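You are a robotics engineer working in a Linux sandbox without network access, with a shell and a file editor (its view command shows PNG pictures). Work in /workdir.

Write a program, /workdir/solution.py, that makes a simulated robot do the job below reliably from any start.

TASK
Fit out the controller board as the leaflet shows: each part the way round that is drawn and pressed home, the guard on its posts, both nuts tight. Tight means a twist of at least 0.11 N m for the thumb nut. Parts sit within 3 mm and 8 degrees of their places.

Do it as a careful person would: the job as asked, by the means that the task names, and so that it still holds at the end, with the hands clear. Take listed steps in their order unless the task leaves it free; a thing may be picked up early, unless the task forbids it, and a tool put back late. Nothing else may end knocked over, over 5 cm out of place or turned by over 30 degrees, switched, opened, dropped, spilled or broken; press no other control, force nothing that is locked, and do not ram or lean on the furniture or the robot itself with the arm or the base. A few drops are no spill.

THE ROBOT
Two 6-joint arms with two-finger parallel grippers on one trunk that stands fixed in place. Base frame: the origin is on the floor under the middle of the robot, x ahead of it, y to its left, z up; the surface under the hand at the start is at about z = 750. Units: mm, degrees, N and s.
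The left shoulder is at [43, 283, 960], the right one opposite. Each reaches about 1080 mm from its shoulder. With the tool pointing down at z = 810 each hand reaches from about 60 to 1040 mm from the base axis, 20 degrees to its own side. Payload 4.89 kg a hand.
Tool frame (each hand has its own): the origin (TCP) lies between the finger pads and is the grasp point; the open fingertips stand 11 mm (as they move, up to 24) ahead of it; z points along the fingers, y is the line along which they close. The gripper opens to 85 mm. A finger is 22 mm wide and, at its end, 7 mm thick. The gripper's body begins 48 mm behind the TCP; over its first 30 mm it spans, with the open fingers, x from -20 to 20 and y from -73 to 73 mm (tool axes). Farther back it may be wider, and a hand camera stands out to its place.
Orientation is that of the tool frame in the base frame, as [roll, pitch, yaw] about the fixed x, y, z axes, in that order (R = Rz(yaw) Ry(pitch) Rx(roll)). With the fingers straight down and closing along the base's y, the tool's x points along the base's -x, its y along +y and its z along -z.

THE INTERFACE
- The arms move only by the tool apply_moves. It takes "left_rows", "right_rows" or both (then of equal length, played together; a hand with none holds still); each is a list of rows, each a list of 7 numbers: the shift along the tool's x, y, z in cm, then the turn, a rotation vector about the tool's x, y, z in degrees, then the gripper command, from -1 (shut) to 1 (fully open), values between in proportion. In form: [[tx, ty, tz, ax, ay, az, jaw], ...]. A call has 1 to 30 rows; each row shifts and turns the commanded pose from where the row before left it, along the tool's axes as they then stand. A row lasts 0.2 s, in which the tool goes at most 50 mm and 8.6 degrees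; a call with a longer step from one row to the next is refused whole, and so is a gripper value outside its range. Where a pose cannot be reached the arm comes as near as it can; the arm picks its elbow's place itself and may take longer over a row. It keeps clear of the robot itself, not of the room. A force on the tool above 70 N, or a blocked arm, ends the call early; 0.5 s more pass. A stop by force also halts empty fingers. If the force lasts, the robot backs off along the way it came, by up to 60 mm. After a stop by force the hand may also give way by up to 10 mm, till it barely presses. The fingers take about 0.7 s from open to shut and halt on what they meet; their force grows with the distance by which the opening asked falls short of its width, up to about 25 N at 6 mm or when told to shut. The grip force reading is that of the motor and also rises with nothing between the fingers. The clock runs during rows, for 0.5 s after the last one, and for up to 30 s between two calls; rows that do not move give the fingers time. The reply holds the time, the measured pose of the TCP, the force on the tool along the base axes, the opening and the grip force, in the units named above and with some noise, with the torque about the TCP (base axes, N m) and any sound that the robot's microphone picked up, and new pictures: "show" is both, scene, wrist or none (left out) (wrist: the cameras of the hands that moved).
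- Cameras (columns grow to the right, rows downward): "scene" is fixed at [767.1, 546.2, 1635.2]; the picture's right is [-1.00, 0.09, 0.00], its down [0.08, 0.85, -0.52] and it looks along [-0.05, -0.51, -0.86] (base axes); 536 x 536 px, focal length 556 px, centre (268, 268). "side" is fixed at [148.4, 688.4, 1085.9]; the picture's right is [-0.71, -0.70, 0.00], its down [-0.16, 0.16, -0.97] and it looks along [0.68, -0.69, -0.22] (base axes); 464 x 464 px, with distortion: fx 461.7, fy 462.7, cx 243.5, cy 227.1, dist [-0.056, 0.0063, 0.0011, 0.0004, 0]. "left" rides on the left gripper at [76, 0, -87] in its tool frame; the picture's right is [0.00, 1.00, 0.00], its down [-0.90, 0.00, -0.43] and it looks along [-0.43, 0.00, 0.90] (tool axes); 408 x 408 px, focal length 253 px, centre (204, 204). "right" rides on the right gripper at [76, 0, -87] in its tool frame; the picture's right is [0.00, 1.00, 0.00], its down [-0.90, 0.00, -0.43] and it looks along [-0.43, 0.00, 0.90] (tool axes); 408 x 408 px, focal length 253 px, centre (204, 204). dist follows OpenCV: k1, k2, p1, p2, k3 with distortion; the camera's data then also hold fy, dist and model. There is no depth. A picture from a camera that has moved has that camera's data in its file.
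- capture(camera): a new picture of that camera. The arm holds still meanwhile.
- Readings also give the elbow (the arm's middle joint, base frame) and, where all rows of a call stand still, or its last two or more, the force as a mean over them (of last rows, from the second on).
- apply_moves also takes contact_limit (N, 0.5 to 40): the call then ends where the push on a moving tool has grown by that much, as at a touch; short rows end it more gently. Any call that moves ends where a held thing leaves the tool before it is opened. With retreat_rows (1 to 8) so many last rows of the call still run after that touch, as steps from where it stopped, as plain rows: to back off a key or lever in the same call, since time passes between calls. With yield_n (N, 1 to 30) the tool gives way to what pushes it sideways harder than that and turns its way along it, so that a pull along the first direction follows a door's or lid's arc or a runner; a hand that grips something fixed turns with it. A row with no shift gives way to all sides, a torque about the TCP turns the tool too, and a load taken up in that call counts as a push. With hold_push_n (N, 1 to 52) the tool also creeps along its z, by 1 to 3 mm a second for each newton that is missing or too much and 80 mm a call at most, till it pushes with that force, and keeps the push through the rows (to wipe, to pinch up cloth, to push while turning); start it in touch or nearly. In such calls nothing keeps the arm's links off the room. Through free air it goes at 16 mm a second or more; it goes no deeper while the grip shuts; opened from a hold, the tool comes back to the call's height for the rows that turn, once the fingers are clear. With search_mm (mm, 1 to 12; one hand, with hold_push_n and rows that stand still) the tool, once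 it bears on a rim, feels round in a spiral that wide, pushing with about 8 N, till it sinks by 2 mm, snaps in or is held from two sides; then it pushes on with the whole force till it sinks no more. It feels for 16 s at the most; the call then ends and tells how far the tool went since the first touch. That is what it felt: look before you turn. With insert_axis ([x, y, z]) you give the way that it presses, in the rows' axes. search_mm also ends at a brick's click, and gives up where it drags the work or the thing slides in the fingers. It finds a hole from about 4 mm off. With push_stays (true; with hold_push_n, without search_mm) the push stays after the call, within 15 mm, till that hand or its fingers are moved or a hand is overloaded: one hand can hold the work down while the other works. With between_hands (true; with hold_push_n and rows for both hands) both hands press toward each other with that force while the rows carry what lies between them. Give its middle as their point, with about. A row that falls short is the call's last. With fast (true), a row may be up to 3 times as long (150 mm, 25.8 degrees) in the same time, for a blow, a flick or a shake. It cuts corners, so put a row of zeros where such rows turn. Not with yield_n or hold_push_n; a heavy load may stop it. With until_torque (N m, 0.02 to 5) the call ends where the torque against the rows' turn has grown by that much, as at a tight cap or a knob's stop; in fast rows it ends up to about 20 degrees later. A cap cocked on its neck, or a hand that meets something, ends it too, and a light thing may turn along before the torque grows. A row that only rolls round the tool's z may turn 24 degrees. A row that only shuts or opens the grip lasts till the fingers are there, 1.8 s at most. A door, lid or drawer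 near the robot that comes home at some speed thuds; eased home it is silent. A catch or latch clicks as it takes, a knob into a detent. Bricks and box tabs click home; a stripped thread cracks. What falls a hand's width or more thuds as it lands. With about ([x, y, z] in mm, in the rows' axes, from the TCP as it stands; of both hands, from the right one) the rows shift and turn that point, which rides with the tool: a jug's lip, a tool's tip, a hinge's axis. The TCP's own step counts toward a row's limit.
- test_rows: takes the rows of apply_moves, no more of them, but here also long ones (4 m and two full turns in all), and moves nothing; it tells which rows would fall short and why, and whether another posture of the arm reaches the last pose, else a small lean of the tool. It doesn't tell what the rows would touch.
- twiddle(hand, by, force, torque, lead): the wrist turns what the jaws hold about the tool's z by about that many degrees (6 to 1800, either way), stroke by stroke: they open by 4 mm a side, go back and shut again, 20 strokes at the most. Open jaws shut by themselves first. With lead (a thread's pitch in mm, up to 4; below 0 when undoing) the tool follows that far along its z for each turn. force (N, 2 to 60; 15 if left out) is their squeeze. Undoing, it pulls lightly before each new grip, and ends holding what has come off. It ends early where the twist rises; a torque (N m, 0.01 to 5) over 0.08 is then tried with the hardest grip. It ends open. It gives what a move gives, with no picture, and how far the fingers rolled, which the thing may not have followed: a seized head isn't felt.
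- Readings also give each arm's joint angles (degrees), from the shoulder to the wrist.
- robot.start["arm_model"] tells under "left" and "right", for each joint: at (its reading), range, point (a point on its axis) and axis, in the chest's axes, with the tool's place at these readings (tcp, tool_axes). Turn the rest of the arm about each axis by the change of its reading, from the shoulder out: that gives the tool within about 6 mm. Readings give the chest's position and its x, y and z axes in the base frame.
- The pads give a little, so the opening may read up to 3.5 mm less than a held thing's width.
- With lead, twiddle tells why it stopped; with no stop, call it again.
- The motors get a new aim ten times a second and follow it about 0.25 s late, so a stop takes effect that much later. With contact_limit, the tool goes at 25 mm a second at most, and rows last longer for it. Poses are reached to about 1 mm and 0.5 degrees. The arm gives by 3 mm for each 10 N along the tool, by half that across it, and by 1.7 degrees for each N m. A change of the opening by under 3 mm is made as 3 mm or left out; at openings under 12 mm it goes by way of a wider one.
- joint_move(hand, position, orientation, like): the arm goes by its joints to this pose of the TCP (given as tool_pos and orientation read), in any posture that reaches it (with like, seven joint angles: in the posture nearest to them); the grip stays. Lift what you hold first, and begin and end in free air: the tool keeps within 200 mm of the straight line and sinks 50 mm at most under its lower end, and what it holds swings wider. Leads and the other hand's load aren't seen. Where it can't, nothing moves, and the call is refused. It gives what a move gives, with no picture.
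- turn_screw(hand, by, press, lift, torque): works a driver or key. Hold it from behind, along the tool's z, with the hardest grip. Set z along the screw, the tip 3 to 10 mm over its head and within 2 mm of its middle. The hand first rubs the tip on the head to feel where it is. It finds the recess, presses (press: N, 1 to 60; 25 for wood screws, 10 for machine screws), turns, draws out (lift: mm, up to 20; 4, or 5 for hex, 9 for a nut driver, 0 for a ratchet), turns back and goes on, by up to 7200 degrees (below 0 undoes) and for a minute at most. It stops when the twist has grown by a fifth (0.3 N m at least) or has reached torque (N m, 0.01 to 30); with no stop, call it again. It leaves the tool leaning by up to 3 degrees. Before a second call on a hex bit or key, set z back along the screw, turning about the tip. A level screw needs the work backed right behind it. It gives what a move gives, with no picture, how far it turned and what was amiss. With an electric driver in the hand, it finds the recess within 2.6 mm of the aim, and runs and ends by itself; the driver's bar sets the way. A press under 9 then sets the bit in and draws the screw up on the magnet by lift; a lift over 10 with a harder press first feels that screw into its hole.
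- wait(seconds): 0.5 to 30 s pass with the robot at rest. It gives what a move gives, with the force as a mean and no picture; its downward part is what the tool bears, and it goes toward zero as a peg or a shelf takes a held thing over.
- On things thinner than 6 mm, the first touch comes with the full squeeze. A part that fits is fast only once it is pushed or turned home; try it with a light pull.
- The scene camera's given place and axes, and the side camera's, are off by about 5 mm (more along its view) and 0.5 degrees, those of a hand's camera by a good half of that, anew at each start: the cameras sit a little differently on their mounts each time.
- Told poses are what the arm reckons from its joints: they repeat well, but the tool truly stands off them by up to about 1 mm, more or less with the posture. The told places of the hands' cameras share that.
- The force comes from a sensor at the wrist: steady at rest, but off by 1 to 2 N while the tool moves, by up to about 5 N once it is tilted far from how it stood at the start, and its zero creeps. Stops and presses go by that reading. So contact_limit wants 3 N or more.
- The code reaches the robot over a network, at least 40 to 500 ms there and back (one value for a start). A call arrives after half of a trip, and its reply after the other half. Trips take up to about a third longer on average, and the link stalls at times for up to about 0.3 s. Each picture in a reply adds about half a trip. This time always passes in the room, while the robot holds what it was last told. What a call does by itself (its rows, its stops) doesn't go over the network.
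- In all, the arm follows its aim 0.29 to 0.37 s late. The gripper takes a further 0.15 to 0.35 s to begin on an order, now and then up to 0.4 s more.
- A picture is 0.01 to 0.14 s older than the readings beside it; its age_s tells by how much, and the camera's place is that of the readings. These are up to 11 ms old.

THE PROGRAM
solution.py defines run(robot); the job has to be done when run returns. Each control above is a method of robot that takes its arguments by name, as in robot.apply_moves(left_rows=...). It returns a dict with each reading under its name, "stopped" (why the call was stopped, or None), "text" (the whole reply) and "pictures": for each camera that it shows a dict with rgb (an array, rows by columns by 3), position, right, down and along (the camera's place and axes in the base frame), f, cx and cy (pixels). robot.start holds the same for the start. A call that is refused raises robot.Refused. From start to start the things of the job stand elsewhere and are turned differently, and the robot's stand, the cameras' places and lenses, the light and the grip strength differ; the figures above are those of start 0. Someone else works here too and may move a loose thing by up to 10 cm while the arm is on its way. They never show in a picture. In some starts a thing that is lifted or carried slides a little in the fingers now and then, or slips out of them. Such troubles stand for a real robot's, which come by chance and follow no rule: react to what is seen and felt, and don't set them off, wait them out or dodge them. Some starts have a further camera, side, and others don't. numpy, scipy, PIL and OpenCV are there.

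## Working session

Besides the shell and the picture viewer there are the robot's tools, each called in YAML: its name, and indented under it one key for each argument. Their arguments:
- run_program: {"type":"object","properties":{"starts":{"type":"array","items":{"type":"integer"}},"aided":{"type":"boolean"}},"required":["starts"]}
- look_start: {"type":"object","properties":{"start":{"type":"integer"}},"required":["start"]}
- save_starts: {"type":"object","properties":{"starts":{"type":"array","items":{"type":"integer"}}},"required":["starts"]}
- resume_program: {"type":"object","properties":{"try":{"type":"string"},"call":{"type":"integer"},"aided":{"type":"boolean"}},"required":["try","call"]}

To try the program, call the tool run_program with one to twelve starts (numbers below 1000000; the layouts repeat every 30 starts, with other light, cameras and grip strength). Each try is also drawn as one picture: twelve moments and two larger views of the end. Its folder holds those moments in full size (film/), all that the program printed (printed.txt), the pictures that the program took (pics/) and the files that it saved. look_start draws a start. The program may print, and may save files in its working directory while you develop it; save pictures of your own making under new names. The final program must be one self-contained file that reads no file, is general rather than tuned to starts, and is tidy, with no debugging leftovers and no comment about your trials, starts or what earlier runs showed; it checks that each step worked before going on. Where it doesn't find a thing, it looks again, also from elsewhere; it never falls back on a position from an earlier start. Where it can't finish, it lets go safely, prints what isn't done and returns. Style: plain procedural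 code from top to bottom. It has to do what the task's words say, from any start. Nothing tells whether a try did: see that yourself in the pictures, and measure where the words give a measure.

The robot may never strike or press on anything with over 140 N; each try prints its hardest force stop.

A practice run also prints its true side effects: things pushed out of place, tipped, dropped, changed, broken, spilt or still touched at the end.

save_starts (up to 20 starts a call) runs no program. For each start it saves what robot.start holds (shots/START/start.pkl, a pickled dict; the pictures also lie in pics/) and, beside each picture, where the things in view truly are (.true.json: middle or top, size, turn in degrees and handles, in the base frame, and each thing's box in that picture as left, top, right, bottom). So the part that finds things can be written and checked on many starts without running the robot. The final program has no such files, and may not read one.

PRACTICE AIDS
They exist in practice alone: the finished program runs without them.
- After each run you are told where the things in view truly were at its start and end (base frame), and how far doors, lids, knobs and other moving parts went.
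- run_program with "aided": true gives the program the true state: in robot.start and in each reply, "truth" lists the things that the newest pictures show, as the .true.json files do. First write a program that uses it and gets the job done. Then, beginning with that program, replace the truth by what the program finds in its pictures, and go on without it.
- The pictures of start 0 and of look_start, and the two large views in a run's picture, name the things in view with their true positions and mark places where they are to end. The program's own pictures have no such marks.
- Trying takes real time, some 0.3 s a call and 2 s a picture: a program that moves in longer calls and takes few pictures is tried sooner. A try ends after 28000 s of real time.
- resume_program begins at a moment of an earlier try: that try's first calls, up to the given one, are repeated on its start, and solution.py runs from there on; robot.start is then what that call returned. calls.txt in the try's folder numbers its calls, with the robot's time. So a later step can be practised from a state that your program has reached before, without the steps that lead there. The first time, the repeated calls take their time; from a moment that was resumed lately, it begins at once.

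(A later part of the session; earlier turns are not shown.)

```bash
cd /workdir; cat dev/p7_job.py dev/p8_run.py
```

```text
# ---------- The job


def grasp(hand, part, T, way, extra, deeper=0):
    """From a little way behind: closes in on the part at T, or so much deeper if nothing is in the way, and shuts the fingers on it."""
    goal = T @ way.grip
    slide(hand, backed(goal, 22), 5)
    met = creep(hand, backed(goal, -deeper), 5)
    short = (inv(tool(hand)) @ goal)[2, 3]
    if not met and short > 0.55:
        creep(hand, backed(tool(hand), -short - 0.2), 5)
        short = (inv(tool(hand)) @ goal)[2, 3]
    if met: note("closed in", met, round(short, 2), (inv(goal) @ tool(hand))[:3, 3], opening(hand))
    if short < 2:
        move(hand, jaw=way.width - 1, still=2)
        move(hand, jaw=0, still=2)
        note("shut", opening(hand), way.width, S.last[hand + "_gripper_force"], S.last[hand + "_wrist_force"])
    if short >= 2 or not (3 if way.rough else way.width - 2.5) < opening(hand) < way.width + 1.8:
        move(hand, jaw=way.width + extra)
        slide(hand, backed(goal, 30))
        raise Setback(f"the fingers did not get hold of the {part.kind}")
    part.in_hand, part.width = inv(way.grip), opening(hand) if way.rough else way.width
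    part.in_hand[[0, 2], 3] += (inv(tool(hand)) @ goal)[[0, 2], 3]
    S.held[hand] = part


def check_held(hand):
    part = S.held[hand]
    if not -2.5 < opening(hand) - part.width < 2.5:
        raise Setback(f"the {part.kind} has slipped")


def pick(part, way):
    """Takes a part from where it lies, after a last look at it."""
    S.tag = "pick " + part.kind
    hand, before = way.hand, backed(part.T @ way.spun @ way.grip, 30)
    rest(OTHER[hand], before)
    travel(hand, before, jaw=way.width + way.extra, show="wrist")
    view = snap(hand)
    follow_kit([view], middle_of(part), S.kit)
    fit = glance(view, part, part.T, lattice(1.5, 0.5) @ np.eye(3), 0.2)
    if fit.score < 0.25 and fit.share < 0.15:
        raise Setback(f"the {part.kind} is not where it was")
    by_blades = "fuse" in part.kind and abs(way.grip[2, 1]) > 0.3
    grasp(hand, part, fit.T @ way.spun, way, way.extra, 1.3 * by_blades)
    slide(hand, shifted(tool(hand), (24 + 8 * (part.kind == "guard")) * EZ), 4)
    check_held(hand)


def stays(fit, T):
    """Whether a fit lies at T, as nearly as the two arms agree."""
    return apart(fit.kind, fit.T, T) < 5 and np.linalg.norm(middle_of(fit) - carry(T, S.shape[fit.kind].middle)) < 2


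def fit_held(views, kind, T, G):
    """The best fit of a part that the hand at G should hold at T. It may have slid, or swung about the pads' axis."""
    fit = polish(views, kind, T)
    if fit.share < 0.3 or not stays(fit, T):
        swung = [nudged(T, carry(T, S.shape[kind].middle), np.r_[0, 0, 0, G[:3, 1] * np.radians(a)]) for a in range(-90, 91, 10)]
        starts = best_starts(views, kind, swung, lattice(12, 2, G[:3, [0, 2]].T), 3)
        fit = max([fit] + [polish(views, kind, U) for U in starts], key=lambda fit: fit.score * (1 + 0.3 * stays(fit, T)))
    fit.contrary = wrong_way_round(views, kind, fit.T)
    fit.merit = fit.score * (1 + 0.3 * stays(fit, T)) * (1 - 0.5 * fit.contrary)
    return fit


def present(hand, B):
    """Holds the part out to the other hand, which looks at it from round the pose B (in the part's frame) and measures how it is held."""
    part, other = S.held[hand], OTHER[hand]
    S.tag = "present " + part.kind
    shape = S.shape[part.kind]
    T = meeting(part.kind, hand, inv(part.in_hand), B, part.width)
    if T is None:
        raise Setback(f"the hands cannot meet at the {part.kind}")
    rest(other)
    travel(hand, T @ inv(part.in_hand))
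    check_held(hand)
    G, S.jaw[other], poses = tool(hand), 85, []
    obstacles = around(other)
    for x, y in ((-55, 45), (-55, -45), (10, 0)):
        scales = [(f, f, back) for back in range(15, 100, 12) for f in (1, 0.6)] + [(0, f, back) for f in (1, 0.6) for back in range(15, 100, 12)]
        tries = (T @ B @ pose([x * f, y * g, -back]) for f, g, back in scales)
        poses.append(next((U for U in tries if reachable(other, U) and clearance(other, [U], obstacles) > 8), None))
    views = [with_kit(view, lying()) for view in look(other, poses)]
    if len(views) < 2:
        raise Setback(f"the {part.kind} cannot be seen in the hand")
    T = G @ part.in_hand
    fit = fit_held(views, part.kind, T, G)
    if fit.contrary or wrong_way_round(views, part.kind, T):
        flipped = fit_held(views, part.kind, T @ FLIP[part.kind], G)
        note("DOUBT", round(fit.merit, 2), round(flipped.merit, 2), fit.contrary, flipped.contrary)
        if flipped.merit > fit.merit:
            note("TURNED ROUND")
            fit, T, part.in_hand = flipped, T @ FLIP[part.kind], part.in_hand @ FLIP[part.kind]
    note("other hand sees", (middle_of(fit) - carry(T, shape.middle)) @ G[:3, :3], np.degrees(rotvec(fit.T[:3, :3] @ T[:3, :3].T)) @ G[:3, :3], "score", round(fit.score, 2), round(fit.share, 2))
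    remember(views, fit)
    if fit.share < 0.1:
        raise Setback(f"the {part.kind} does not show in the hand")
    # The pads keep the part square to them: it can only have swung about their axis.
    swing = rotvec(G[:3, :3].T @ fit.T[:3, :3] @ part.in_hand[:3, :3].T)[1]
    if part.kind in ROUND:
        was, now = part.in_hand[:3, 2], fit.T[:3, 2] @ G[:3, :3]
        swing = np.arctan2(np.cross(was, now)[1], was @ now)
    middle = carry(part.in_hand, shape.middle)
    off = carry(inv(G), middle_of(fit)) - middle
    seen = nudged(part.in_hand, middle, np.r_[off * (1, 0, 1), EY * swing])
    part.in_hand = nudged(part.in_hand, middle, np.r_[0, 0, 0, EY * swing / 2]) if stays(fit, T) else seen
    return shifted(G @ seen, off[1] * G[:3, 1])


def present_grip(hand):
    """The grip in which a hand now holds its part."""
    return SimpleNamespace(grip=inv(S.held[hand].in_hand), width=S.held[hand].width, hand=hand, rough=False, cost=0)


def examine(hand):
    """Has the other hand's camera measure how the part sits in this one's fingers."""
    part = S.held[hand]
    A, middle = inv(part.in_hand), S.shape[part.kind].middle
    for x in (A[:3, 1], -A[:3, 1], -A[:3, 2], A[:3, 2]):
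        for z in (A[:3, 0], -A[:3, 0]):
            B = pose(middle - 45 * z, axes(z, x))
            if meeting(part.kind, hand, A, B, part.width) is not None:
                present(hand, B)
                rest(OTHER[hand])
                return
    raise Setback(f"the {part.kind} cannot be shown to the other hand")


def hand_over(giver):
    """Passes the part to the other hand, in a grip that brings it nearer to being seated."""
    part, taker, shown, T = S.held[giver], OTHER[giver], None, None
    for _ in range(4):
        pair = takeover(part, [present_grip(giver)], 0.5, 2)
        if pair is None:
            raise Setback(f"the other hand cannot take the {part.kind}")
        take = pair[1]
        swing = np.inf if shown is None else np.linalg.norm(rotvec((inv(shown) @ part.in_hand @ take.grip)[:3, :3]))
        if swing < 0.6 and strain(taker, T @ take.grip) < np.inf:
            break
        shown = part.in_hand @ take.grip
        T = present(giver, take.grip)
    S.tag = "take " + part.kind
    note("take", take.width, take.grip[:3, 2], carry(take.grip, 24 * EZ), round(take.cost, 1))
    width = part.width
    travel(taker, backed(T @ take.grip, 28), jaw=take.width + 9)
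    check_held(giver)
    grasp(taker, part, T, take, 9)
    S.held[giver] = None
    move(giver, jaw=width + 8)
    withdraw(giver, 45)
    check_held(taker)
    rest(giver)


def load(hand):
    """How hard a hand presses down."""
    return S.last[hand + "_wrist_force"][2] - S.unloaded


def bear(hand, force, floor):
    """Goes down step by step until the hand bears on something with that force, or is at the height of the floor."""
    for _ in range(16):
        if load(hand) > force - 1.5 or tool(hand)[2, 3] < floor:
            break
        move(hand, [shifted(tool(hand), -np.clip((force - load(hand)) / 3, 1.3, 3) * EZ)])
        note("   bear %.1f:%.0f%s" % (tool(hand)[2, 3] - floor - 3, load(hand), "*" * S.snaps))


def ease(hand):
    """Takes the hand's weight off what it presses on."""
    for _ in range(4):
        if load(hand) > 3.5:
            move(hand, [shifted(tool(hand), max(1.2, (load(hand) - 1) / 3) * EZ)])


def press_home(hand, part):
    """Presses on a part's top with the shut fingertips, of this hand unless it cannot reach there.
    Gives the hand that did, or None if the part was neither heard nor felt to be home."""
    ways = presses(part, hand) or presses(part, OTHER[hand])
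    if not ways:
        return None
    hand, on_part = ways[0].hand, ways[0].grip
    rest(OTHER[hand], part.T @ on_part)
    travel(hand, shifted(part.T @ on_part, (LEAD[part.kind] + 6) * EZ), jaw=0, show="wrist")
    follow_kit([snap(hand)], middle_of(part), S.board)
    T = part.T @ on_part
    slide(hand, shifted(T, 6 * EZ), 3)
    S.unloaded, S.snaps = S.last[hand + "_wrist_force"][2], 0
    bear(hand, 33, T[2, 3] - 3)
    proud = tool(hand)[2, 3] - T[2, 3]
    note("pressed", round(proud, 2), round(slant(T)), S.last[hand + "_wrist_force"])
    ease(hand)
    withdraw(hand, 40)
    return hand if S.snaps or proud < min(0.5 * part.tries, 1.5) else None


def tighten(hand):
    """Runs the held nut down its stud until the twist has risen. Says whether it has."""
    for _ in range(5):
        S.last = S.robot.twiddle(hand=hand, by=1800, force=15, torque=0.16, lead=0.8)
        S.jaw[hand] = opening(hand)
        note("twiddle", S.last["stopped"], S.last.get("fingers rolled"), carry(inv(S.K), tool(hand)[:3, 3]), S.last[hand + "_wrist_force"])
        if S.last["stopped"]:
            return "torque" in S.last["stopped"]
    return False


def insert(hand, goal):
    """Lowers the held part into its place. Where it lands beside its holes, it is tried a little to each side. Says whether it is in."""
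    part = S.held[hand]
    lead, pinned = LEAD[part.kind], part.kind in CROWN
    force = np.clip(0.75 * S.last[hand + "_gripper_force"], 14, 20) if pinned else 6
    sideways = axes(EZ, goal[:3, 0])[:, :2]
    for aside in [(0, 0), (0, 0), (1.1, 0), (-1.1, 0), (0, 1), (0, -1), (2.2, 0), (-2.2, 0)][:8 if pinned else 2]:
        home_in(hand, shifted(goal, sideways @ aside + (lead + 2) * EZ), carry(part.in_hand, -lead * EZ))
        S.unloaded, S.snaps = S.last[hand + "_wrist_force"][2], 0
        note("homed", aside, (tool(hand)[:3, 3] - goal[:3, 3]), np.degrees(rotvec(tool(hand)[:3, :3] @ goal[:3, :3].T)), round(force, 1))
        bear(hand, force, goal[2, 3] - 3)
        if not pinned and tool(hand)[2, 3] - goal[2, 3] > lead - 2.3:
            move(hand, still=4, hold_push_n=8, search_mm=3, insert_axis=list(map(float, -tool(hand)[2, :3])))
        off = tool(hand)[:3, 3] - goal[:3, 3]
        ease(hand)
        if S.snaps or off[2] < (3 if part.kind == "guard" else lead - 2.3):
            note("IN", part.kind, off)
            return True
        note("MISSED", part.kind, off)
        check_held(hand)
    return False


def let_go(hand, back):
    """Opens the fingers a little and draws the hand back along them."""
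    width, S.held[hand] = S.held[hand].width, None
    move(hand, jaw=width + 8)
    withdraw(hand, back)
    q = joints(hand, tool(hand))
    if q is not None and abs(q[5]) > 166:
        slide(hand, tool(hand) @ pose(R=turn(EZ, 18 * SIDE[hand] * np.sign(q[5]))))


def sits(hand, part):
    """Looks whether a part that was let go is in its place."""
    move(hand, jaw=max(opening(hand), 45), show="wrist")
    view = snap(hand)
    follow_kit([view], middle_of(part), S.board)
    fit = max((glance(view, part, part.T, lattice(reach, 0.5), 0.5) for reach in (1, 4)), key=lambda fit: fit.score)
    return fit.off < 1.7 and fit.share > 0.12


def seat(hand, local, sure):
    """Sets the held part into its place on the kit. Says whether it did; if not, the part is still held."""
    part = S.held[hand]
    S.tag = "seat " + part.kind
    kind, lead = part.kind, LEAD[part.kind]
    travel(hand, shifted(S.K @ local, (lead + 7) * EZ) @ inv(part.in_hand), show="wrist")
    check_held(hand)
    view = snap(hand)
    if not follow_kit([view], carry(S.K, local[:3, 3]), S.board):
        note("BOARD UNSEEN")
        withdraw(hand, 30)
        view = snap(hand)
        follow_kit([view], carry(S.K, local[:3, 3]), S.board)
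    fit = glance(view, part, tool(hand) @ part.in_hand, lattice(5, 0.5, EY[None]), 0.7)
    if fit.share > 0.12 and fit.off < (3 if sure else 1.2):
        part.in_hand = inv(tool(hand)) @ fit.T
    elif not sure:
        return False
    if wrong_way_round([with_kit(view, lying())], kind, tool(hand) @ part.in_hand):
        note("OWN CAMERA: TURNED")
        return False
    goal = S.K @ local @ inv(part.in_hand)
    if not insert(hand, goal):
        slide(hand, shifted(goal, (lead + 8) * EZ), 4)
        return False
    fast = tighten(hand) if kind == "nut" else S.snaps or kind == "guard"
    part.T, proud = S.K @ local, tool(hand)[2, 3] - goal[2, 3]
    let_go(hand, 45)
    fast = fast and sits(hand, part)
    if kind in CROWN and (proud > 0.5 or not fast):
        presser = press_home(hand, part)
        fast = fast or presser and sits(presser, part)
    if not fast:
        raise Setback(f"the {kind} does not sit right")
    note("SEATED", kind, truth_near(middle_of(part)), "wanted", middle_of(part))
    part.fitted = True
    return True


def nearly_seated(part):
    """Whether a loose part already stands in its holes or on its posts."""
    place = S.K @ pose(next_place(part.kind))
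    off = middle_of(part) - carry(place, S.shape[part.kind].middle)
    return np.hypot(off[0], off[1]) < 1.6 and -2 < off[2] < {"guard": 2, "nut": 6}.get(part.kind, 4.5) and apart(part.kind, part.T, place) < 8


def finish(part):
    """Presses home or tightens a part that already stands in its place."""
    ways = seats(part, grips(part.kind))
    if not ways:
        raise Setback(f"the {part.kind} cannot be reached")
    way, height = ways[0], part.T[2, 3]
    rest(OTHER[way.hand])
    part.T = S.K @ way.local
    if part.kind in CROWN and not press_home(way.hand, part):
        raise Setback(f"the {part.kind} does not go home")
    if part.kind == "nut":
        T = shifted(part.T, max(0, height - part.T[2, 3]) * EZ)
        travel(way.hand, backed(T @ way.grip, 30), jaw=way.width + 8)
        grasp(way.hand, part, T, way, 8)
        tight = tighten(way.hand)
        let_go(way.hand, 45)
        if not (tight and sits(way.hand, part)):
            raise Setback("the nut does not get tight")
    note("FINISHED", part.kind, truth_near(middle_of(part)), "wanted", middle_of(part))
    part.fitted = True


def put_down(hand, choice, wanted=None):
    """Lays the held part down on a free spot: well away from the wanted part, or, if it is that part, so that it can be fitted from there."""
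    part = S.held[hand]
    S.tag = "put down " + part.kind
    ways = rests(hand, choice)
    if not ways:
        raise Setback(f"there is no room to lay the {part.kind} down")
    if wanted and wanted is not part:
        ways = [way for way in ways if gaps(boxes_of(changed(part, T=way.T)), boxes_of(wanted), 40).min() > 32] or ways
    trials = ways[:2] + ways[2::len(ways) // 5 + 1] if wanted is part and part.kind == unfitted()[0] else []
    way = next((way for way in trials if whole_way(changed(part, T=way.T), 1)), ways[0])
    rest(OTHER[hand], way.G)
    travel(hand, shifted(way.G, 28 * EZ))
    creep(hand, shifted(way.G, -3 * EZ), 4)
    note("put down", middle_of(changed(part, T=way.T)), tool(hand)[:3, 3] - way.G[:3, 3])
    part.T = way.T
    let_go(hand, 45)


def bring(hand):
    """Gets the held part into its place, by way of the other hand if this one's grip does not do for that."""
    part, sure = S.held[hand], False
    for _ in range(6):
        ways = [way for way in seats(part, [present_grip(hand)], 2) if way.hand == hand]
        if not ways:
            hand_over(hand)
            hand, sure = OTHER[hand], False
        elif seat(hand, ways[0].local, sure):
            return
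        elif sure:
            break
        else:
            examine(hand)
            sure = True
    raise Setback(f"the {part.kind} does not go in")


def recover(choice):
    """After a setback: lays down what is still held and gets both hands clear."""
    for hand in sorted(HANDS, key=lambda hand: S.held[hand] is not None):
        part = S.held[hand]
        move(hand, jaw=0 if part else opening(hand), still=2)
        if part and opening(hand) < 1.5:
            forget(part)
            S.held[hand] = None
        if clearance(hand, [tool(hand)], around(hand)) < 3:
            if S.held[hand]:
                slide(hand, shifted(tool(hand), 30 * EZ), 5)
            else:
                withdraw(hand, 35)
        if S.held[hand]:
            put_down(hand, choice)
        rest(hand)


def shove(part):
    """Pushes a part a little way towards free room."""
    ways = shoves(part)
    if not ways:
        raise Setback(f"there is no room for the fingers at the {part.kind}")
    way = ways[min(5 * max(0, part.tries - 2), len(ways) - 1)]
    note("NUDGE", part.kind, way.hand, way.ahead, slant(way.T), round(way.cost, 1))
    rest(OTHER[way.hand], way.T)
    travel(way.hand, backed(way.T, 30), jaw=0)
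    if not creep(way.hand, way.T, 5):
        creep(way.hand, shifted(way.T, 14 * way.ahead), 7)
        part.T = shifted(part.T, way.ahead * max(0, (tool(way.hand) - way.T)[:3, 3] @ way.ahead - 2))
    withdraw(way.hand, 35)


def make_room(wanted):
    """Moves a part that cannot be fitted from where it lies to a free spot, or else a neighbour that is in the fingers' way."""
    part, way = wanted, any_pick(wanted, room(wanted))
    for other in sorted(lying(wanted), key=lambda other: gaps(boxes_of(other), boxes_of(wanted), 60).min())[:3]:
        if way is None and not other.fitted and any_pick(wanted, room(wanted, other)):
            inspect(other)
            part, way = other, any_pick(other, room(other))
    if way is None:
        return shove(wanted)
    note("STAGING", part.kind, way.hand, way.rough, way.width, way.extra, round(way.cost, 1))
    pick(part, way)
    put_down(way.hand, wanted.tries, wanted)


def on_board(part):
    return (np.abs(carry(inv(S.K), middle_of(part))[:2]) < (68, 113)).all()


def fit_next(kind):
    """Fits one part of this kind, trying anew after setbacks. What has fallen onto the board is dealt with first."""
    searches = 0
    for attempt in range(18):
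        S.lost |= attempt in (6, 12)
        try:
            if attempt:
                recover(attempt)
            while S.lost or searches < 3 and not any(part.kind == kind and not part.fitted for part in S.parts):
                searches += not S.lost
                survey(searches > 0)
            loose = [part for part in S.parts if not part.fitted and (part.kind == kind or on_board(part) and part.tries < 2)]
            if not loose:
                break
            part = min(loose, key=lambda part: (not on_board(part), part.tries, -part.score))
            part.tries += 1
            inspect(part)
            if part.kind == kind and nearly_seated(part):
                return finish(part)
            if part.tries % 4 == 0 and kind != "guard" and not on_board(part):
                shove(part)
                continue
            way = part.kind == kind and whole_way(part, 2 if part.T[2, 2] < -0.7 or part.tries > 2 else 1)
            if way:
                note("plan", kind, way.hand, way.width, way.extra, way.grip[:3, 2], carry(way.grip, 24 * EZ), round(way.cost, 1))
                pick(part, way)
                return bring(way.hand)
            if on_board(part) or all(other.tries for other in loose):
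                make_room(part)
        except (Setback, S.robot.Refused) as trouble:
            note("SETBACK", kind, trouble)
            print(f"Trying again: {trouble}.")
    raise Setback(f"the {kind} could not be {'fitted' if any(part.kind == kind and not part.fitted for part in S.parts) else 'found'}")


def review():
    """Looks over the board once more. Gives the fitted parts, outside the guard, that do not show in their places."""
    S.tag = "review"
    hand, views = "left" if S.K[1, 3] > 0 else "right", []
    rest(OTHER[hand])
    S.jaw[hand] = 85
    for x, y, yaw, back in ((0, 50, -90, -30), (0, -50, -90, -30), (-10, 0, 0, -110)):
        place = carry(S.K, [x, y, 0])
        views += look(hand, [viewpoint(hand, camera_over(hand, place, yaw * SIDE[hand], [back, 0, 190]), place)[1]])
    rest(hand)
    follow_kit(views, S.K[:3, 3], S.board)
    return [part.kind for part in S.parts if part.fitted and part.kind != "driver" and not shows_in_place(views, part)]
def stand_clear():
    """Takes both hands away from the work. A part that finds no free spot is lowered until it touches, and let go there."""
    for choice in range(4):
        try:
            return recover(choice)
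        except (Setback, S.robot.Refused) as trouble:
            print(f"Trying again: {trouble}.")
    for hand in HANDS:
        if S.held[hand]:
            creep(hand, shifted(tool(hand), (S.K[2, 3] - tool(hand)[2, 3]) * EZ), 4)
            let_go(hand, 60)


def run(robot):
    start(robot)
    try:
        get_bearings()
        for kind in ORDER:
            fit_next(kind)
        for kind in review():
            print(f"In doubt: the {kind} does not show in its place.")
    except (Setback, robot.Refused) as trouble:
        print(f"Stopped: {trouble}.")
    if S.K is not None:
        stand_clear()
    print("Not done: " + ", ".join(unfitted()) + "." if unfitted() else "All parts are fitted and both nuts are tight.")
```

```bash
cd /workdir; cat dev/p5_find.py; sed -n 395,574p dev/p3_vision.py; cat dev/p2_models.py
```

```text
# ---------- Finding the kit and the parts


def camera_pose(picture):
    return pose(picture["position"], np.column_stack([picture[name] for name in ("right", "down", "along")]))


def start(robot):
    S.robot, S.last = robot, robot.start  # The robot and its last reply.
    S.K, S.parts, S.lost = None, [], True  # The kit's pose, the parts that were found, and whether they need looking for.
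    S.jaw, S.held = dict.fromkeys(HANDS, 85.0), dict.fromkeys(HANDS)  # Each hand's opening as ordered, and the part in it.
    S.snaps, S.unloaded = 0, 0.0  # The snaps heard since a press began, and the force reading before it.
    S.told_mount = inv(tool("left")) @ camera_pose(S.last["pictures"]["left"])
    S.mount, S.gain = dict.fromkeys(HANDS, S.told_mount), dict.fromkeys(HANDS, 1)  # Each camera's seat on its tool, and its colour gains.
    prepare()


def overlook():
    """The kit's rough pose as a hand's camera finds it from high above. None if neither does."""
    for hand in HANDS:
        slide(hand, pose([*tool(hand)[:2, 3] * 0.9, 1050], DOWN), 45)
    for hand in HANDS:
        slide(OTHER[hand], pose([550, -SIDE[hand] * 400, 1050], DOWN), 45)
        slide(hand, pose([680, SIDE[hand] * 120, 1100], DOWN), 45, show="wrist")
        K = find_kit(snap(hand))
        if K is not None:
            return K
    return None


def calibrate_hand(hand, height):
    """Looks at the board from all round, to learn how this hand's camera sits and just where the kit is. Says whether it saw the board."""
    rest(OTHER[hand])
    poses = []
    for yaw, x, y, tilt in ((140, 0, 40, 0), (75, 0, 20, 0), (20, 0, 0, 25), (0, -30, 0, 0), (-75, 0, -20, 0), (-140, 0, -40, 0)):
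        place = carry(S.K, [x, y, 0])
        poses.append(viewpoint(hand, pose(place + height * EZ, S.K[:3, :3] @ turn(EZ, yaw) @ turn(EY, -tilt) @ DOWN), place)[1])
    views = look(hand, poses)
    K, shares = calibrate(hand, views, S.K)
    note("calibrated", hand, K[:3, 3], (inv(S.told_mount) @ S.mount[hand])[:3, 3], shares)
    if len(views) < 3 or np.median(shares) < 0.2:
        S.mount[hand] = S.told_mount
        return False
    S.K = K
    S.gain[hand] = white_balance([with_kit(view) for view in views])
    return True


def get_bearings():
    """Finds the kit in the overview, or else with the hands' cameras, and calibrates both of them on its board."""
    picture = S.last["pictures"]["scene"]
    S.K, uncalibrated = find_kit(make_view(picture, camera_pose(picture))), list(HANDS)
    for height in (95, 120, 145, 105):
        if S.K is None or height > 95:
            K = overlook()
            S.K = S.K if K is None else K
        while S.K is not None and uncalibrated and calibrate_hand(uncalibrated[-1], height):
            uncalibrated.pop()
        if not uncalibrated:
            return
    raise Setback("the board was not found")


def follow_kit(views, place, shape):
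    """Brings the pose of the kit, and of all that lies on it, into line with what these views show round a place."""
    held = [(S.shape[part.kind], tool(hand) @ part.in_hand) for hand, part in S.held.items() if part]
    views = [paint(with_kit(view, lying()), held) for view in views]
    stiff, local = stiffness(np.eye(3), (3, 3, 1), (0.02, 0.02, 0.15)), carry(inv(S.K), place)
    for reach, bar in ((4, 0.18), (12, 0.26)):
        voted = vote(views, shape, S.K, np.vstack([lattice(reach, 0.8) + z * EZ for z in range(-2, 3)]), 3 * reach + 2)
        near, far = refine(views, shape, S.K, (5, 4, 3, 2.5, 2, 1.5), stiff), refine(views, shape, voted, (3, 2.5, 2, 1.5), stiff)
        K, share = far if far[1] > 1.1 * near[1] else near
        if share < 0.24 or np.linalg.norm(carry(K, local) - place) > 1.5: note("kit", carry(K, local) - place, np.degrees(rotvec(K[:3, :3] @ S.K[:3, :3].T)), round(share, 2))
        if share > bar:
            level = turn(EZ, np.degrees(rotvec(K[:3, :3])[2]))
            K = pose(carry(K, local) - level @ local, level)
            for part in lying():
                part.T = K @ inv(S.K) @ part.T
            S.K = K
            return True
    return False


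def survey(thorough):
    """Flies over the kit and finds all parts that are not yet fitted. A thorough survey goes further out, and lower."""
    S.tag = "survey"
    views = []
    for hand in HANDS:
        rest(OTHER[hand])
        move(hand, jaw=85)
        rows = range(-440, 481, 57) if thorough else range(-340, 381, 80)
        places = [carry(S.K, [(-90, 30)[i % 2] if thorough else -35, y, 0]) for i, y in enumerate(rows)]
        places = [place for place in places if (place[1] > 20) == (hand == "left")][::SIDE[hand]]
        offset = [-30, 0, 165 if thorough else 200]
        views += look(hand, [viewpoint(hand, camera_over(hand, place, -90 * SIDE[hand], offset), place)[1] for place in places])
    S.parts, S.lost = [part for part in S.parts if part.fitted], False
    follow_kit(sorted(views, key=lambda view: np.linalg.norm((view.camera - S.K)[:3, 3]))[:3], S.K[:3, 3], S.kit)
    seen = find_leaflet(views)
    S.leaflet_pose = S.leaflet_pose if seen is None else seen
    note("leaflet", seen is not None and seen[:3, 3])
    for part in detect([with_kit(view, S.parts) for view in views], unfitted()):
        part.fitted, part.tries = False, 0
        S.parts.append(part)
    note("surveyed", "missing", len(ORDER) - len(S.parts), [(part.kind, middle_of(part).round().tolist(), round(float(part.score), 2)) for part in S.parts if not part.fitted])
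    save_state("state" if len(unfitted()) == len(ORDER) else "later")


def inspect(part):
    """Measures from close by how a loose part lies, and its neighbours with it."""
    S.tag = "inspect " + part.kind
    place, options = middle_of(part), []
    hand = "left" if place[1] > 20 else "right"
    rest(OTHER[hand], pose(place, DOWN))
    S.jaw[hand] = 85
    for yaw, cost in ((-90 * SIDE[hand], 0), (0, 5), (90 * SIDE[hand], 10), (150, 15), (-150, 15)):
        if not options or min(option[0] for option in options) > cost + 15:
            spots = [viewpoint(hand, camera_over(hand, place, yaw, offset), place) for offset in ((-10, 50, 122), (-10, -50, 122), (-85, 0, 122))]
            options.append((cost + sum(spot[0] for spot in spots), [spot[1] for spot in spots]))
    views = look(hand, min(options, key=lambda option: option[0])[1])
    if len(views) < 2:
        raise Setback(f"the {part.kind} cannot be seen from close by")
    follow_kit(views, place, S.kit)
    for other in lying(part):
        if not other.fitted and np.linalg.norm(middle_of(other) - place) < 60 + S.shape[other.kind].radius:
            fit = polish([with_kit(view, lying(other)) for view in views], other.kind, other.T)
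            if fit.score > 0.55:
                other.T = fit.T
    views = [with_kit(view, lying(part)) for view in views]
    fit = search(views, part.kind, middle_of(part), guesses=[part.T])
    if fit.score < 0.65:
        fit = max([fit] + [search(views, part.kind, place) for place in likely_places(views, part.kind, 2)], key=lambda fit: fit.score)
    note("inspect", part.kind, hand, middle_of(fit), "moved", middle_of(fit) - middle_of(part), round(apart(part.kind, fit.T, part.T), 1), "tilt", round(angle(fit.T[:3, 2], EZ), 1), "score", round(fit.score, 2), round(fit.share, 2), truth_near(middle_of(fit)))
    remember(views, fit)
    if fit.score < 0.45:
        forget(part)
        raise Setback(f"the {part.kind} is not where it was")
    part.T = fit.T


def forget(part):
    """Drops a part from what is known, so that it is looked for again."""
    S.parts, S.lost = [other for other in S.parts if other is not part], True


def glance(view, part, T, shifts, give):
    """The part's fit in one view, near T: across the line of sight it is free, along it and in its turns it gives but little."""
    shape = S.shape[part.kind]
    sight = axes(carry(T, shape.middle) - view.camera[:3, 3], view.tool[:3, 1])
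    view = with_kit(view, lying(part))
    U = vote([view], shape, T, shifts @ sight.T)
    fit = rate([view], part.kind, *refine([view], shape, U, (3, 2.5, 2, 1.5), stiffness(sight, (2, 2, 0.1), (give, 0.2, 0.2))))
    fit.off = np.linalg.norm(middle_of(fit) - carry(T, shape.middle))
    note("glance", part.kind, (middle_of(fit) - carry(T, shape.middle)) @ view.tool[:3, :3], round(apart(part.kind, fit.T, T), 1), "score", round(fit.score, 2), round(fit.share, 2))
    remember([view], fit)
    return fit


def shows_in_place(views, part):
    """Whether a fitted part can be made out where it should be."""
    views = [with_kit(view, lying(part)) for view in views]
    fit = rate(views, part.kind, *refine(views, S.shape[part.kind], part.T, (2.5, 2, 1.5), stiffness(np.eye(3), (1, 1, 0.3), (0.3, 0.3, 1))))
    note("review", part.kind, round(fit.score, 2))
    return fit.score > 0.1
    """The pose turned about the part's middle so that it rests on its nearest face."""
    up = min((T[:3, :3] @ unit(up) for up in UPS[kind]), key=lambda up: angle(up, EZ))
    return nudged(T, carry(T, S.shape[kind].middle), np.r_[0, 0, 0, unit(np.cross(up, EZ) + 1e-12) * np.radians(angle(up, EZ))])


def ground(places):
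    """The height of the kit under these places."""
    top = np.mean(places, 0) + 5000 * EZ
    rays = places - top
    return top[2] + np.minimum(cast(S.kit, S.K, top, rays)[0], 1.01) * rays[:, 2]


def climb(views, shape, T):
    """Turns and shifts the model by ever smaller steps for as long as its colours fit better."""
    best = -np.inf
    for swing, step in ((14, 2.0), (7, 1.0)):
        shifts = lattice(step, step, np.eye(3))
        for _ in range(4):
            tries = [nudged(T, carry(T, shape.middle), np.r_[0, 0, 0, axis * np.radians(swing)]) for axis in (0 * EX, EX, -EX, EY, -EY, EZ, -EZ)]
            scores = np.array([match(views, shape, U, shifts, shape.radius / 10) for U in tries])
            i, j = np.unravel_index(scores.argmax(), scores.shape)
            if scores[i, j] <= best:
                break
            best, T = scores[i, j], shifted(tries[i], shifts[j])
        best = -np.inf
    return T


def sunk(kind, T):
    """How deep a part at T would reach into the table, the mat or the board."""
    x, y, z = carry(inv(S.K) @ T, S.shape[kind].hull).T
    floor = -4 + 4 * ((np.abs(x + 20) < 96) & (np.abs(y) < 314)) + 12.6 * ((np.abs(x) < 62) & (np.abs(y) < 107))
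    return (floor - z).max()


def rate(views, kind, T, share):
    """A fit: colours and edges together, about 1 for a part that is really there."""
    colour = match(views, S.shape[kind], T)[0] / USUAL_EVIDENCE[kind]
    score = np.sqrt(max(colour + 0.1, 0.001) * share / 0.4) * np.interp(sunk(kind, T), [3, 6], [1, 0.6])
    return SimpleNamespace(kind=kind, T=T, share=share, colour=colour, score=score)


def polish(views, kind, T):
    """Fits a part freely from near T."""
    shape = S.shape[kind]
    T = refine(views, shape, T, (6, 5, 4))[0]
    return rate(views, kind, *refine(views, shape, vote(views, shape, T, lattice(3, 0.75, np.eye(3))), (3, 2.5, 2, 1.5)))


def bore_on_top(views, T):
    """Whether the knob's bore, a dark spot in a plain face, shows in its top or is missing from its foot."""
    face, verdict = lattice(7, 0.5), 0
    radius = np.linalg.norm(face, axis=1)
    for view in views:
        for z, up in ((15.5, 1), (0.5, -1)):
            points = carry(T, face + z * EZ)
            cells, facing = cell_of(view, project(view, points)), up * T[:3, 2] @ unit(view.camera[:3, 3] - points.mean(0))
            if facing > 0.2 and (view.depth[cells] > depth_of(view, points) - 1.5)[radius < 3].all():
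                level = np.log(view.rgb.reshape(-1, 3)[cells, 0] + 14.0)
                dark = np.percentile(level[np.abs(radius - 6.2) < 0.8], 25) - np.percentile(level[radius < 2.6], 20)
                verdict += up * facing * np.sign(dark - 0.3)
    return verdict > 0


def wrong_way_round(views, kind, T):
    """Whether the marks on a part say that its ends are the other way round than at T."""
    if kind == "knob":
        return bore_on_top(views, T)
    if kind == "nut" or kind in SYMMETRIC:
        return False
    as_it_is, flipped = [match(views, S.shape[kind], U, lattice(1, 1, np.eye(3)), 0.5).max() for U in (T, T @ FLIP[kind])]
    return flipped > as_it_is


def best_starts(views, kind, poses, shifts, count):
    """Those of the poses, each at its best shift, whose colours fit best and that differ from each other."""
    shape, tries, chosen = S.shape[kind], [], []
    for T in poses:
        scores = match(views[:3], shape, T, shifts, shape.radius / 8)
        tries.append((scores.max(), shifted(T, shifts[scores.argmax()])))
    for _, T in sorted(tries, key=lambda entry: -entry[0]):
        if len(chosen) < count and all(apart(kind, T, U) > 35 for U in chosen):
            chosen.append(T)
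    return [climb(views[:3], shape, T) for T in chosen]


def search(views, kind, place, reach=9, guesses=()):
    """The best fit of a part that lies about at this place. In doubt it is taken to rest on a face, and to be upright."""
    shape = S.shape[kind]
    floor = ground(place + lattice(8, 8))
    low = max(floor.min(), S.K[2, 3]) + 8 * (kind == "guard")
    shifts = np.vstack([lattice(reach, 3) + z * EZ for z in np.arange(-3, max(6, min(floor.max() - low, 12)), 4)])
    poses = [pose([*(place - R @ shape.middle)[:2], low - (shape.hull @ R[2]).min()], R) for R in resting_turns(kind)]
    fits = [polish(views, kind, T) for T in [*guesses, *best_starts(views, kind, poses, shifts, 5)]]
    T = max(fits, key=lambda fit: fit.score).T
    if kind not in SYMMETRIC:
        fits.append(polish(views, kind, T @ FLIP[kind]))
    best = max(fits, key=lambda fit: fit.score * (1 + 0.04 * fit.T[2, 2] * (kind in ROUND)))
    if wrong_way_round(views, kind, best.T):
        best = rate(views, kind, *refine(views, shape, best.T @ FLIP[kind], (2.5, 2, 1.5)))
    flat = rate(views, kind, *refine(views, shape, levelled(kind, best.T), (3, 2.5, 2, 1.5), stiffness(np.eye(3), (7, 7, 7), (0.03, 0.03, 30))))
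    return flat if flat.score > 0.95 * best.score else best


def apart(kind, T, U):
    """The angle between two poses of a part, leaving out turns that make no difference to it."""
    if kind in ROUND:
        return angle(T[:3, 2], U[:3, 2])
    return min(np.degrees(np.linalg.norm(rotvec(T[:3, :3].T @ U[:3, :3] @ turn(EZ, a)))) for a in (0, 180)[:1 + (kind in SYMMETRIC)])


def nearest_views(views, place):
    seen = [view for view in views if shows(view, place + lattice(8, 8)).mean() > 0.5]
    return sorted(seen, key=lambda view: np.linalg.norm(view.camera[:3, 3] - place))[:4]


def likely_places(views, kind, count):
    """Places where the colours of this kind of part gather and nothing known explains them."""
    x, y = np.mgrid[-190:200:2, -480:520:2]
    plane = carry(S.K, np.stack([x, y, 8.0 + 8 * (kind == "guard") + 13 * ((np.abs(x) < 65) & (np.abs(y) < 110))], -1))
    mixed = S.log_likely[:, S.shape[kind].material[0]]
    total, count_seen = np.zeros(x.shape, np.float32), np.full(x.shape, 0.3, np.float32)
    for view in views:
        cells, seen = cell_of(view, project(view, plane)), shows(view, plane)
        total += seen * np.maximum(mixed[view.colour[cells]] - view.usual[cells], 0)
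        count_seen += seen
    total[(x > 125) | (np.abs(y - 10) > 400)] *= 0.4
    heat = cv2.GaussianBlur(total / count_seen, (0, 0), S.shape[kind].radius / (3.5 if kind == "guard" else 5))
    places = []
    while len(places) < count and heat.max() > 0.03:
        i = heat.argmax()
        places.append(plane.reshape(-1, 3)[i])
        heat[np.hypot(x - x.flat[i], y - y.flat[i]) < S.shape[kind].radius * 1.1] = -9
    return places


def detect(views, wanted):
    """Finds the wanted parts (a list of kinds) in these views, the surest first."""
    wanted, found = list(wanted), []
    for bar, extra, kinds in ((0.5, 0, ["guard"]), (0.7, 0, PARTS), (0.55, 1, PARTS), (0.35, 3, PARTS)):
        fits = []
        for kind in [kind for kind in kinds if kind in wanted]:
            holders = [carry(S.K, [x, y, 15]) for x, y, *_ in HOLDERS.get(kind, ()) if extra]
            for place in likely_places(views, kind, wanted.count(kind) + extra) + holders:
                near = nearest_views(views, place)
                if near:
                    fits.append(search(near, kind, place, 15 if kind == "guard" else 9))
        fresh = []
        for fit in sorted(fits, key=lambda fit: -fit.score):
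            if fit.score > bar and fit.kind in wanted and not any(overlap(fit, other) for other in found + fresh):
                wanted.remove(fit.kind)
                fresh.append(fit)
        found += fresh
        if not wanted:
            break
        views = [paint(view, [(S.shape[fit.kind], fit.T) for fit in fresh]) for view in views]
    return found


def boxes_of(part):
    return blocks(S.shape[part.kind].spans, part.T)


def middle_of(part):
    return carry(part.T, S.shape[part.kind].middle)


def overlap(a, b):
    return gaps(boxes_of(a), boxes_of(b)).min() < (-6 if a.kind in ROUND or b.kind in ROUND else -2.5)


def prepare():
    """Builds the colour tables and the models."""
    S.likely = colour_table()
    S.likeliest = S.likely.max(1)
    S.log_likely = np.log(S.likely + 0.04 * S.likeliest[:, None])
    S.plausible = 0.15 + 0.85 * S.likely / (S.likely + 0.015 * S.likeliest[:, None])
    S.shape = {kind: solid(items) for kind, items in PARTS.items()}
    S.board, S.bench, S.kit = solid(BOARD, 2), solid(BENCH, 4), solid(BENCH + BOARD, 3)
    S.leaflet, S.leaflet_pose = solid(LEAFLET, 200), pose([80, -35, 0], turn(EY, 21))
def box(x, y, dx, dy, z0, z1, *kind):
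    """A span about (x, y), followed by its material and, for a cylinder, "round"."""
    return (x - dx / 2, x + dx / 2, y - dy / 2, y + dy / 2, z0, z1, *kind)


def pair(x, y, *rest):
    """Two such spans, on either side of the origin."""
    return [box(x, y, *rest), box(-x, -y, *rest)]


# The leaflet's steps in their order.
ORDER = ["driver"] * 3 + ["display", "processor"] + ["plug"] * 3 + ["red fuse", "blue fuse", "relay", "relay", "knob", "guard", "nut", "nut"]
SYMMETRIC, ROUND = ("plug", "red fuse", "blue fuse", "guard"), ("knob", "nut")
# Each part in its own frame: the way round that the leaflet draws it, with z = 0 where it meets its seat.
PARTS = {
    "driver": [box(0, 0, 20.8, 15.6, 2.4, 4, "purple"), box(3, 0, 13, 10.2, 4, 17, "metal"), box(-7.7, 0, 4.9, 5.9, 4, 8, "yellow"),
               *pair(0, 6.35, 20, 2.4, 0, 2.4, "black"), *pair(0, 6.35, 18.8, 1, -6, 0, "pins")],
    "display": [box(0, 0, 27.8, 27.8, 2.4, 4, "pcb"), box(2.1, 0, 21, 19.7, 4, 8.4, "black"), box(10.4, 0, 4.4, 19.7, 8.3, 8.5, "yellow"),
                *pair(0, 12, 10, 2.4, 0, 2.4, "black"), *pair(0, 12, 8.6, 1, -6, 0, "pins")],
    "processor": [box(0, 0, 19, 44.8, 2.4, 4, "navy"), box(0, -5, 12.3, 18, 4, 7.8, "metal"), box(0, 18.5, 8.9, 7.9, 4, 7.8, "white"),
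                  *pair(7.6, 0, 2.4, 37.8, 0, 2.4, "black"), *pair(7.6, 0, 1, 36.6, -6, 0, "pins")],
    "plug": [box(0, 0, 11.8, 19.6, 0, 15.7, "plug"), *pair(0, 5, 5.8, 3.6, -7, 0, "plug"), *pair(0, 5, 5.6, 5.6, 15.7, 16.1, "metal", "round")],
    "red fuse": [box(0, 0, 18.8, 5.3, 0, 12.1, "red"), *pair(4.7, 0, 5.3, 0.7, -6.8, 0, "metal")],
    "blue fuse": [box(0, 0, 18.8, 5.3, 0, 12.1, "blue"), *pair(4.7, 0, 5.3, 0.7, -6.8, 0, "metal")],
    "relay": [box(0, 0, 15.2, 22.4, 0, 24.6, "case"), box(0, 7.9, 15, 6.4, 24.6, 24.7, "orange"), box(0, 7.8, 10, 6, 24.7, 26.9, "orange"),
              box(0, 6, 6.2, 0.9, -8, 0, "metal"), box(0, -6, 4.6, 0.9, -8, 0, "metal")],
    "knob": [box(0, 0, 19.4, 19.4, 0.5, 15.5, "orange", "round"), box(0, 0, 6, 6, 0.3, 1, "bore", "round")],
    "nut": [box(0, 0, 19, 19, 3.3, 11.8, "brass", "round"), box(0, 0, 10, 10, 0.05, 3.3, "brass", "round"), box(0, 0, 5.5, 5.5, 0, 12, "bore", "round")],
    "guard": [box(0, 0, 30, 166, 0, 4, "white"), *pair(0, 72, 5.7, 5.7, 3, 4.05, "other", "round"), box(0, 0, 12, 15, 3, 4.05, "other"),
              *pair(0, 40, 12, 15, 3, 4.05, "other")],
}
# The half turn that leaves a part's body where it is and swaps its two ends.
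FLIP = dict.fromkeys(("driver", "display", "processor", "relay"), pose(R=turn(EZ, 180)))
FLIP.update(knob=pose(16 * EZ, turn(EX, 180)), nut=pose(15.1 * EZ, turn(EX, 180)))
# Which of its directions can point up when a part rests on a flat surface.
UPS = dict.fromkeys(PARTS, [EZ, -EZ, EX, -EX, EY, -EY])
UPS.update(driver=[EZ, -EZ, (-1, 0, 0.1), (1, 0, -0.58), (0, 1, -0.23), (0, -1, -0.23)], knob=[EZ, -EZ], nut=[EZ, -EZ], guard=[EZ],
           display=[EZ, -EZ, (0.65, 0, 1), (-0.65, 0, 1), (0, 1, 0.25), (0, -1, 0.25)])
# The colour evidence (mm2) that a part in plain view gives.
USUAL_EVIDENCE = {"driver": 700, "display": 1100, "processor": 900, "plug": 1100, "red fuse": 700, "blue fuse": 600, "relay": 1400, "knob": 800,
                  "nut": 700, "guard": 10000}
# Where the fingers may pinch a part: the axis along which they close, the block between them, a cost.
PINCHES = {
    "driver": [(1, box(3, 0, 13, 10.2, 4, 17), 0), (0, box(3, 0, 13, 10.2, 8, 17), 2), (0, box(0, 0, 20.8, 15.6, 0, 4), 0),
               (1, box(0, 0, 20.8, 15.6, 0, 4), 0)],
    "display": [(1, box(0, 0, 27.8, 27.8, 1, 4), 0), (0, box(0, 0, 27.8, 27.8, 1, 4), 1), (1, box(2.1, 0, 21, 19.7, 4, 8.4), 1)],
    "processor": [(0, box(0, 0, 19, 44.8, 1, 4), 0), (1, box(0, 0, 19, 44.8, 2, 4), 2), (0, box(0, -5, 12.3, 18, 4, 7.8), 2)],
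    "plug": [(axis, box(0, 0, 12, 20, 0, 15.7), 0) for axis in (0, 1)] + [(2, box(0, 0, 6, 14, -7, 16), 4)],
    "red fuse": [(axis, box(0, 0, 19, 5.5, 0, 12.1), 0) for axis in (0, 1)] + [(2, box(0, 0, 15, 4, -7, 12.1), 4)],
    "relay": [(axis, box(0, 0, 15.5, 22.6, 0, 24.6), 0) for axis in (0, 1)],
    "knob": [(1, box(0, 0, 4, 19.6, 0.5, 15.5), 0), (0, box(0, 0, 19.6, 4, 0.5, 15.5), 0), (2, box(0, 0, 14, 14, 0, 16), 4)],
    "nut": [(1, box(0, 0, 4, 19.4, 3.3, 11.8), 0), (0, box(0, 0, 19.4, 4, 3.3, 11.8), 0), (2, box(0, 0, 8, 8, 0, 12), 4)],
    "guard": [(0, box(0, 0, 30, 30, 0, 4), 0)],
}
PINCHES["blue fuse"] = PINCHES["red fuse"]
# How far a part goes in, from its first touch to its seat.
LEAD = {"driver": 6, "display": 6, "processor": 6, "plug": 7, "red fuse": 7, "blue fuse": 7, "relay": 8, "knob": 10, "guard": 12, "nut": 8.7}
# Where to press on the parts that snap home.
CROWN = {"driver": (3, 0, 17), "display": (0, 0, 8.4), "processor": (0, 0, 7.8), "plug": (0, 0, 16), "red fuse": (0, 0, 12.1),
         "blue fuse": (0, 0, 12.1), "relay": (0, -5, 24.6), "knob": (0, 0, 15.5)}

# The kit's frame: on the mat under the middle of the board, x away from the robot, y to its left.
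MAT_HEIGHT, SEAT, SHOULDER = 754, 21.6, 43.8
SOCKETS = {"driver": [(6, 68), (6, 28), (6, -12)], "display": [(-40, 12)], "processor": [(-40, 72)], "plug": [(50, 68), (50, 28), (50, -12)],
           "red fuse": [(-40, -28)], "blue fuse": [(-40, -55)], "relay": [(46, -86), (5, -86)]}
SOCKET_SIZE = {"driver": (25.2, 19.8), "display": (16.1, 30.7), "processor": (22.1, 43.2), "plug": (14.4, 22.4), "red fuse": (22.1, 9.3),
               "blue fuse": (22.1, 9.3), "relay": (17.3, 25.1)}
HOLDERS = {"plug": [(44, y, 18, 26) for y in (285, 230, 175)], "driver": [(-16, 285, 29, 23.7), (-16, 230, 23.7, 29), (-16, 175, 29, 23.7)],
           "display": [(-78, 270, 20, 34.5)], "processor": [(-78, 190, 47, 26)], "relay": [(42, -175, 21, 29), (-18, -175, 29, 21)],
           "red fuse": [(-80, -175, 26, 13)], "blue fuse": [(-80, -230, 26, 13)]}
POSTS = [(6, 100), (6, -44)]
PLACES = {kind: [(x, y, SEAT) for x, y in SOCKETS[kind]] for kind in SOCKETS}
PLACES.update(knob=[(-40, -92, 22)], guard=[(6, 28, SHOULDER)], nut=[(x, y, SHOULDER + 4) for x, y in POSTS])
BOARD = [box(0, 0, 146, 236, 0, 5.2, "metal"), box(0, 0, 130, 220, 11, 12.6, "pcb"), box(-40, -92, 13, 13, 12.6, 21, "metal"),
         box(-40, -92, 6, 6, 21, 32, "metal", "round"),
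         *[box(x, y, *SOCKET_SIZE[kind], 12.6, SEAT, "plug" if kind == "plug" else "black") for kind in SOCKETS for x, y in SOCKETS[kind]],
         *[box(x, y, 9, 9, 12.6, SHOULDER, "post", "round") for x, y in POSTS], *[box(x, y, 5, 5, SHOULDER, 55, "metal", "round") for x, y in POSTS]]
BENCH = [box(132, 100, 600, 1400, -30, -4, "table"), box(-368, 100, 400, 1400, -30, -4, "pad"),
         *[box(-20, 0, *size, -4, 0, "mat") for size in ((200, 618), (193, 633), (178, 640))],
         *[box(*holder, 0, 10.7, "black") for kind in HOLDERS for holder in HOLDERS[kind]],
         box(45, -275, 6, 60, 0, 12, "wood"), box(-45, -275, 6, 60, 0, 12, "wood"), *pair(76, 0, 3.3, 143, 0, 8, "wood"), *pair(0, 121.3, 89, 3.3, 0, 8, "wood")]
GUARD_RESTS = [(-5, -275, 12), (-5, -294, 12), (12, 175, 10.7), (12, 230, 10.7), (12, -175, 10.7)]
# Ground behind the kit that is not looked at, and so is kept clear of.
BEYOND = [(150, 400, y, y + 100, -4, 60) for y in range(-700, 700, 100)] + [(105, 150, -500, -280, -4, 0)]
# The leaflet with its stand, in its own leaning frame.
LEAFLET = [(0, 200, -215, 215, -10, 330, "pad")]
```

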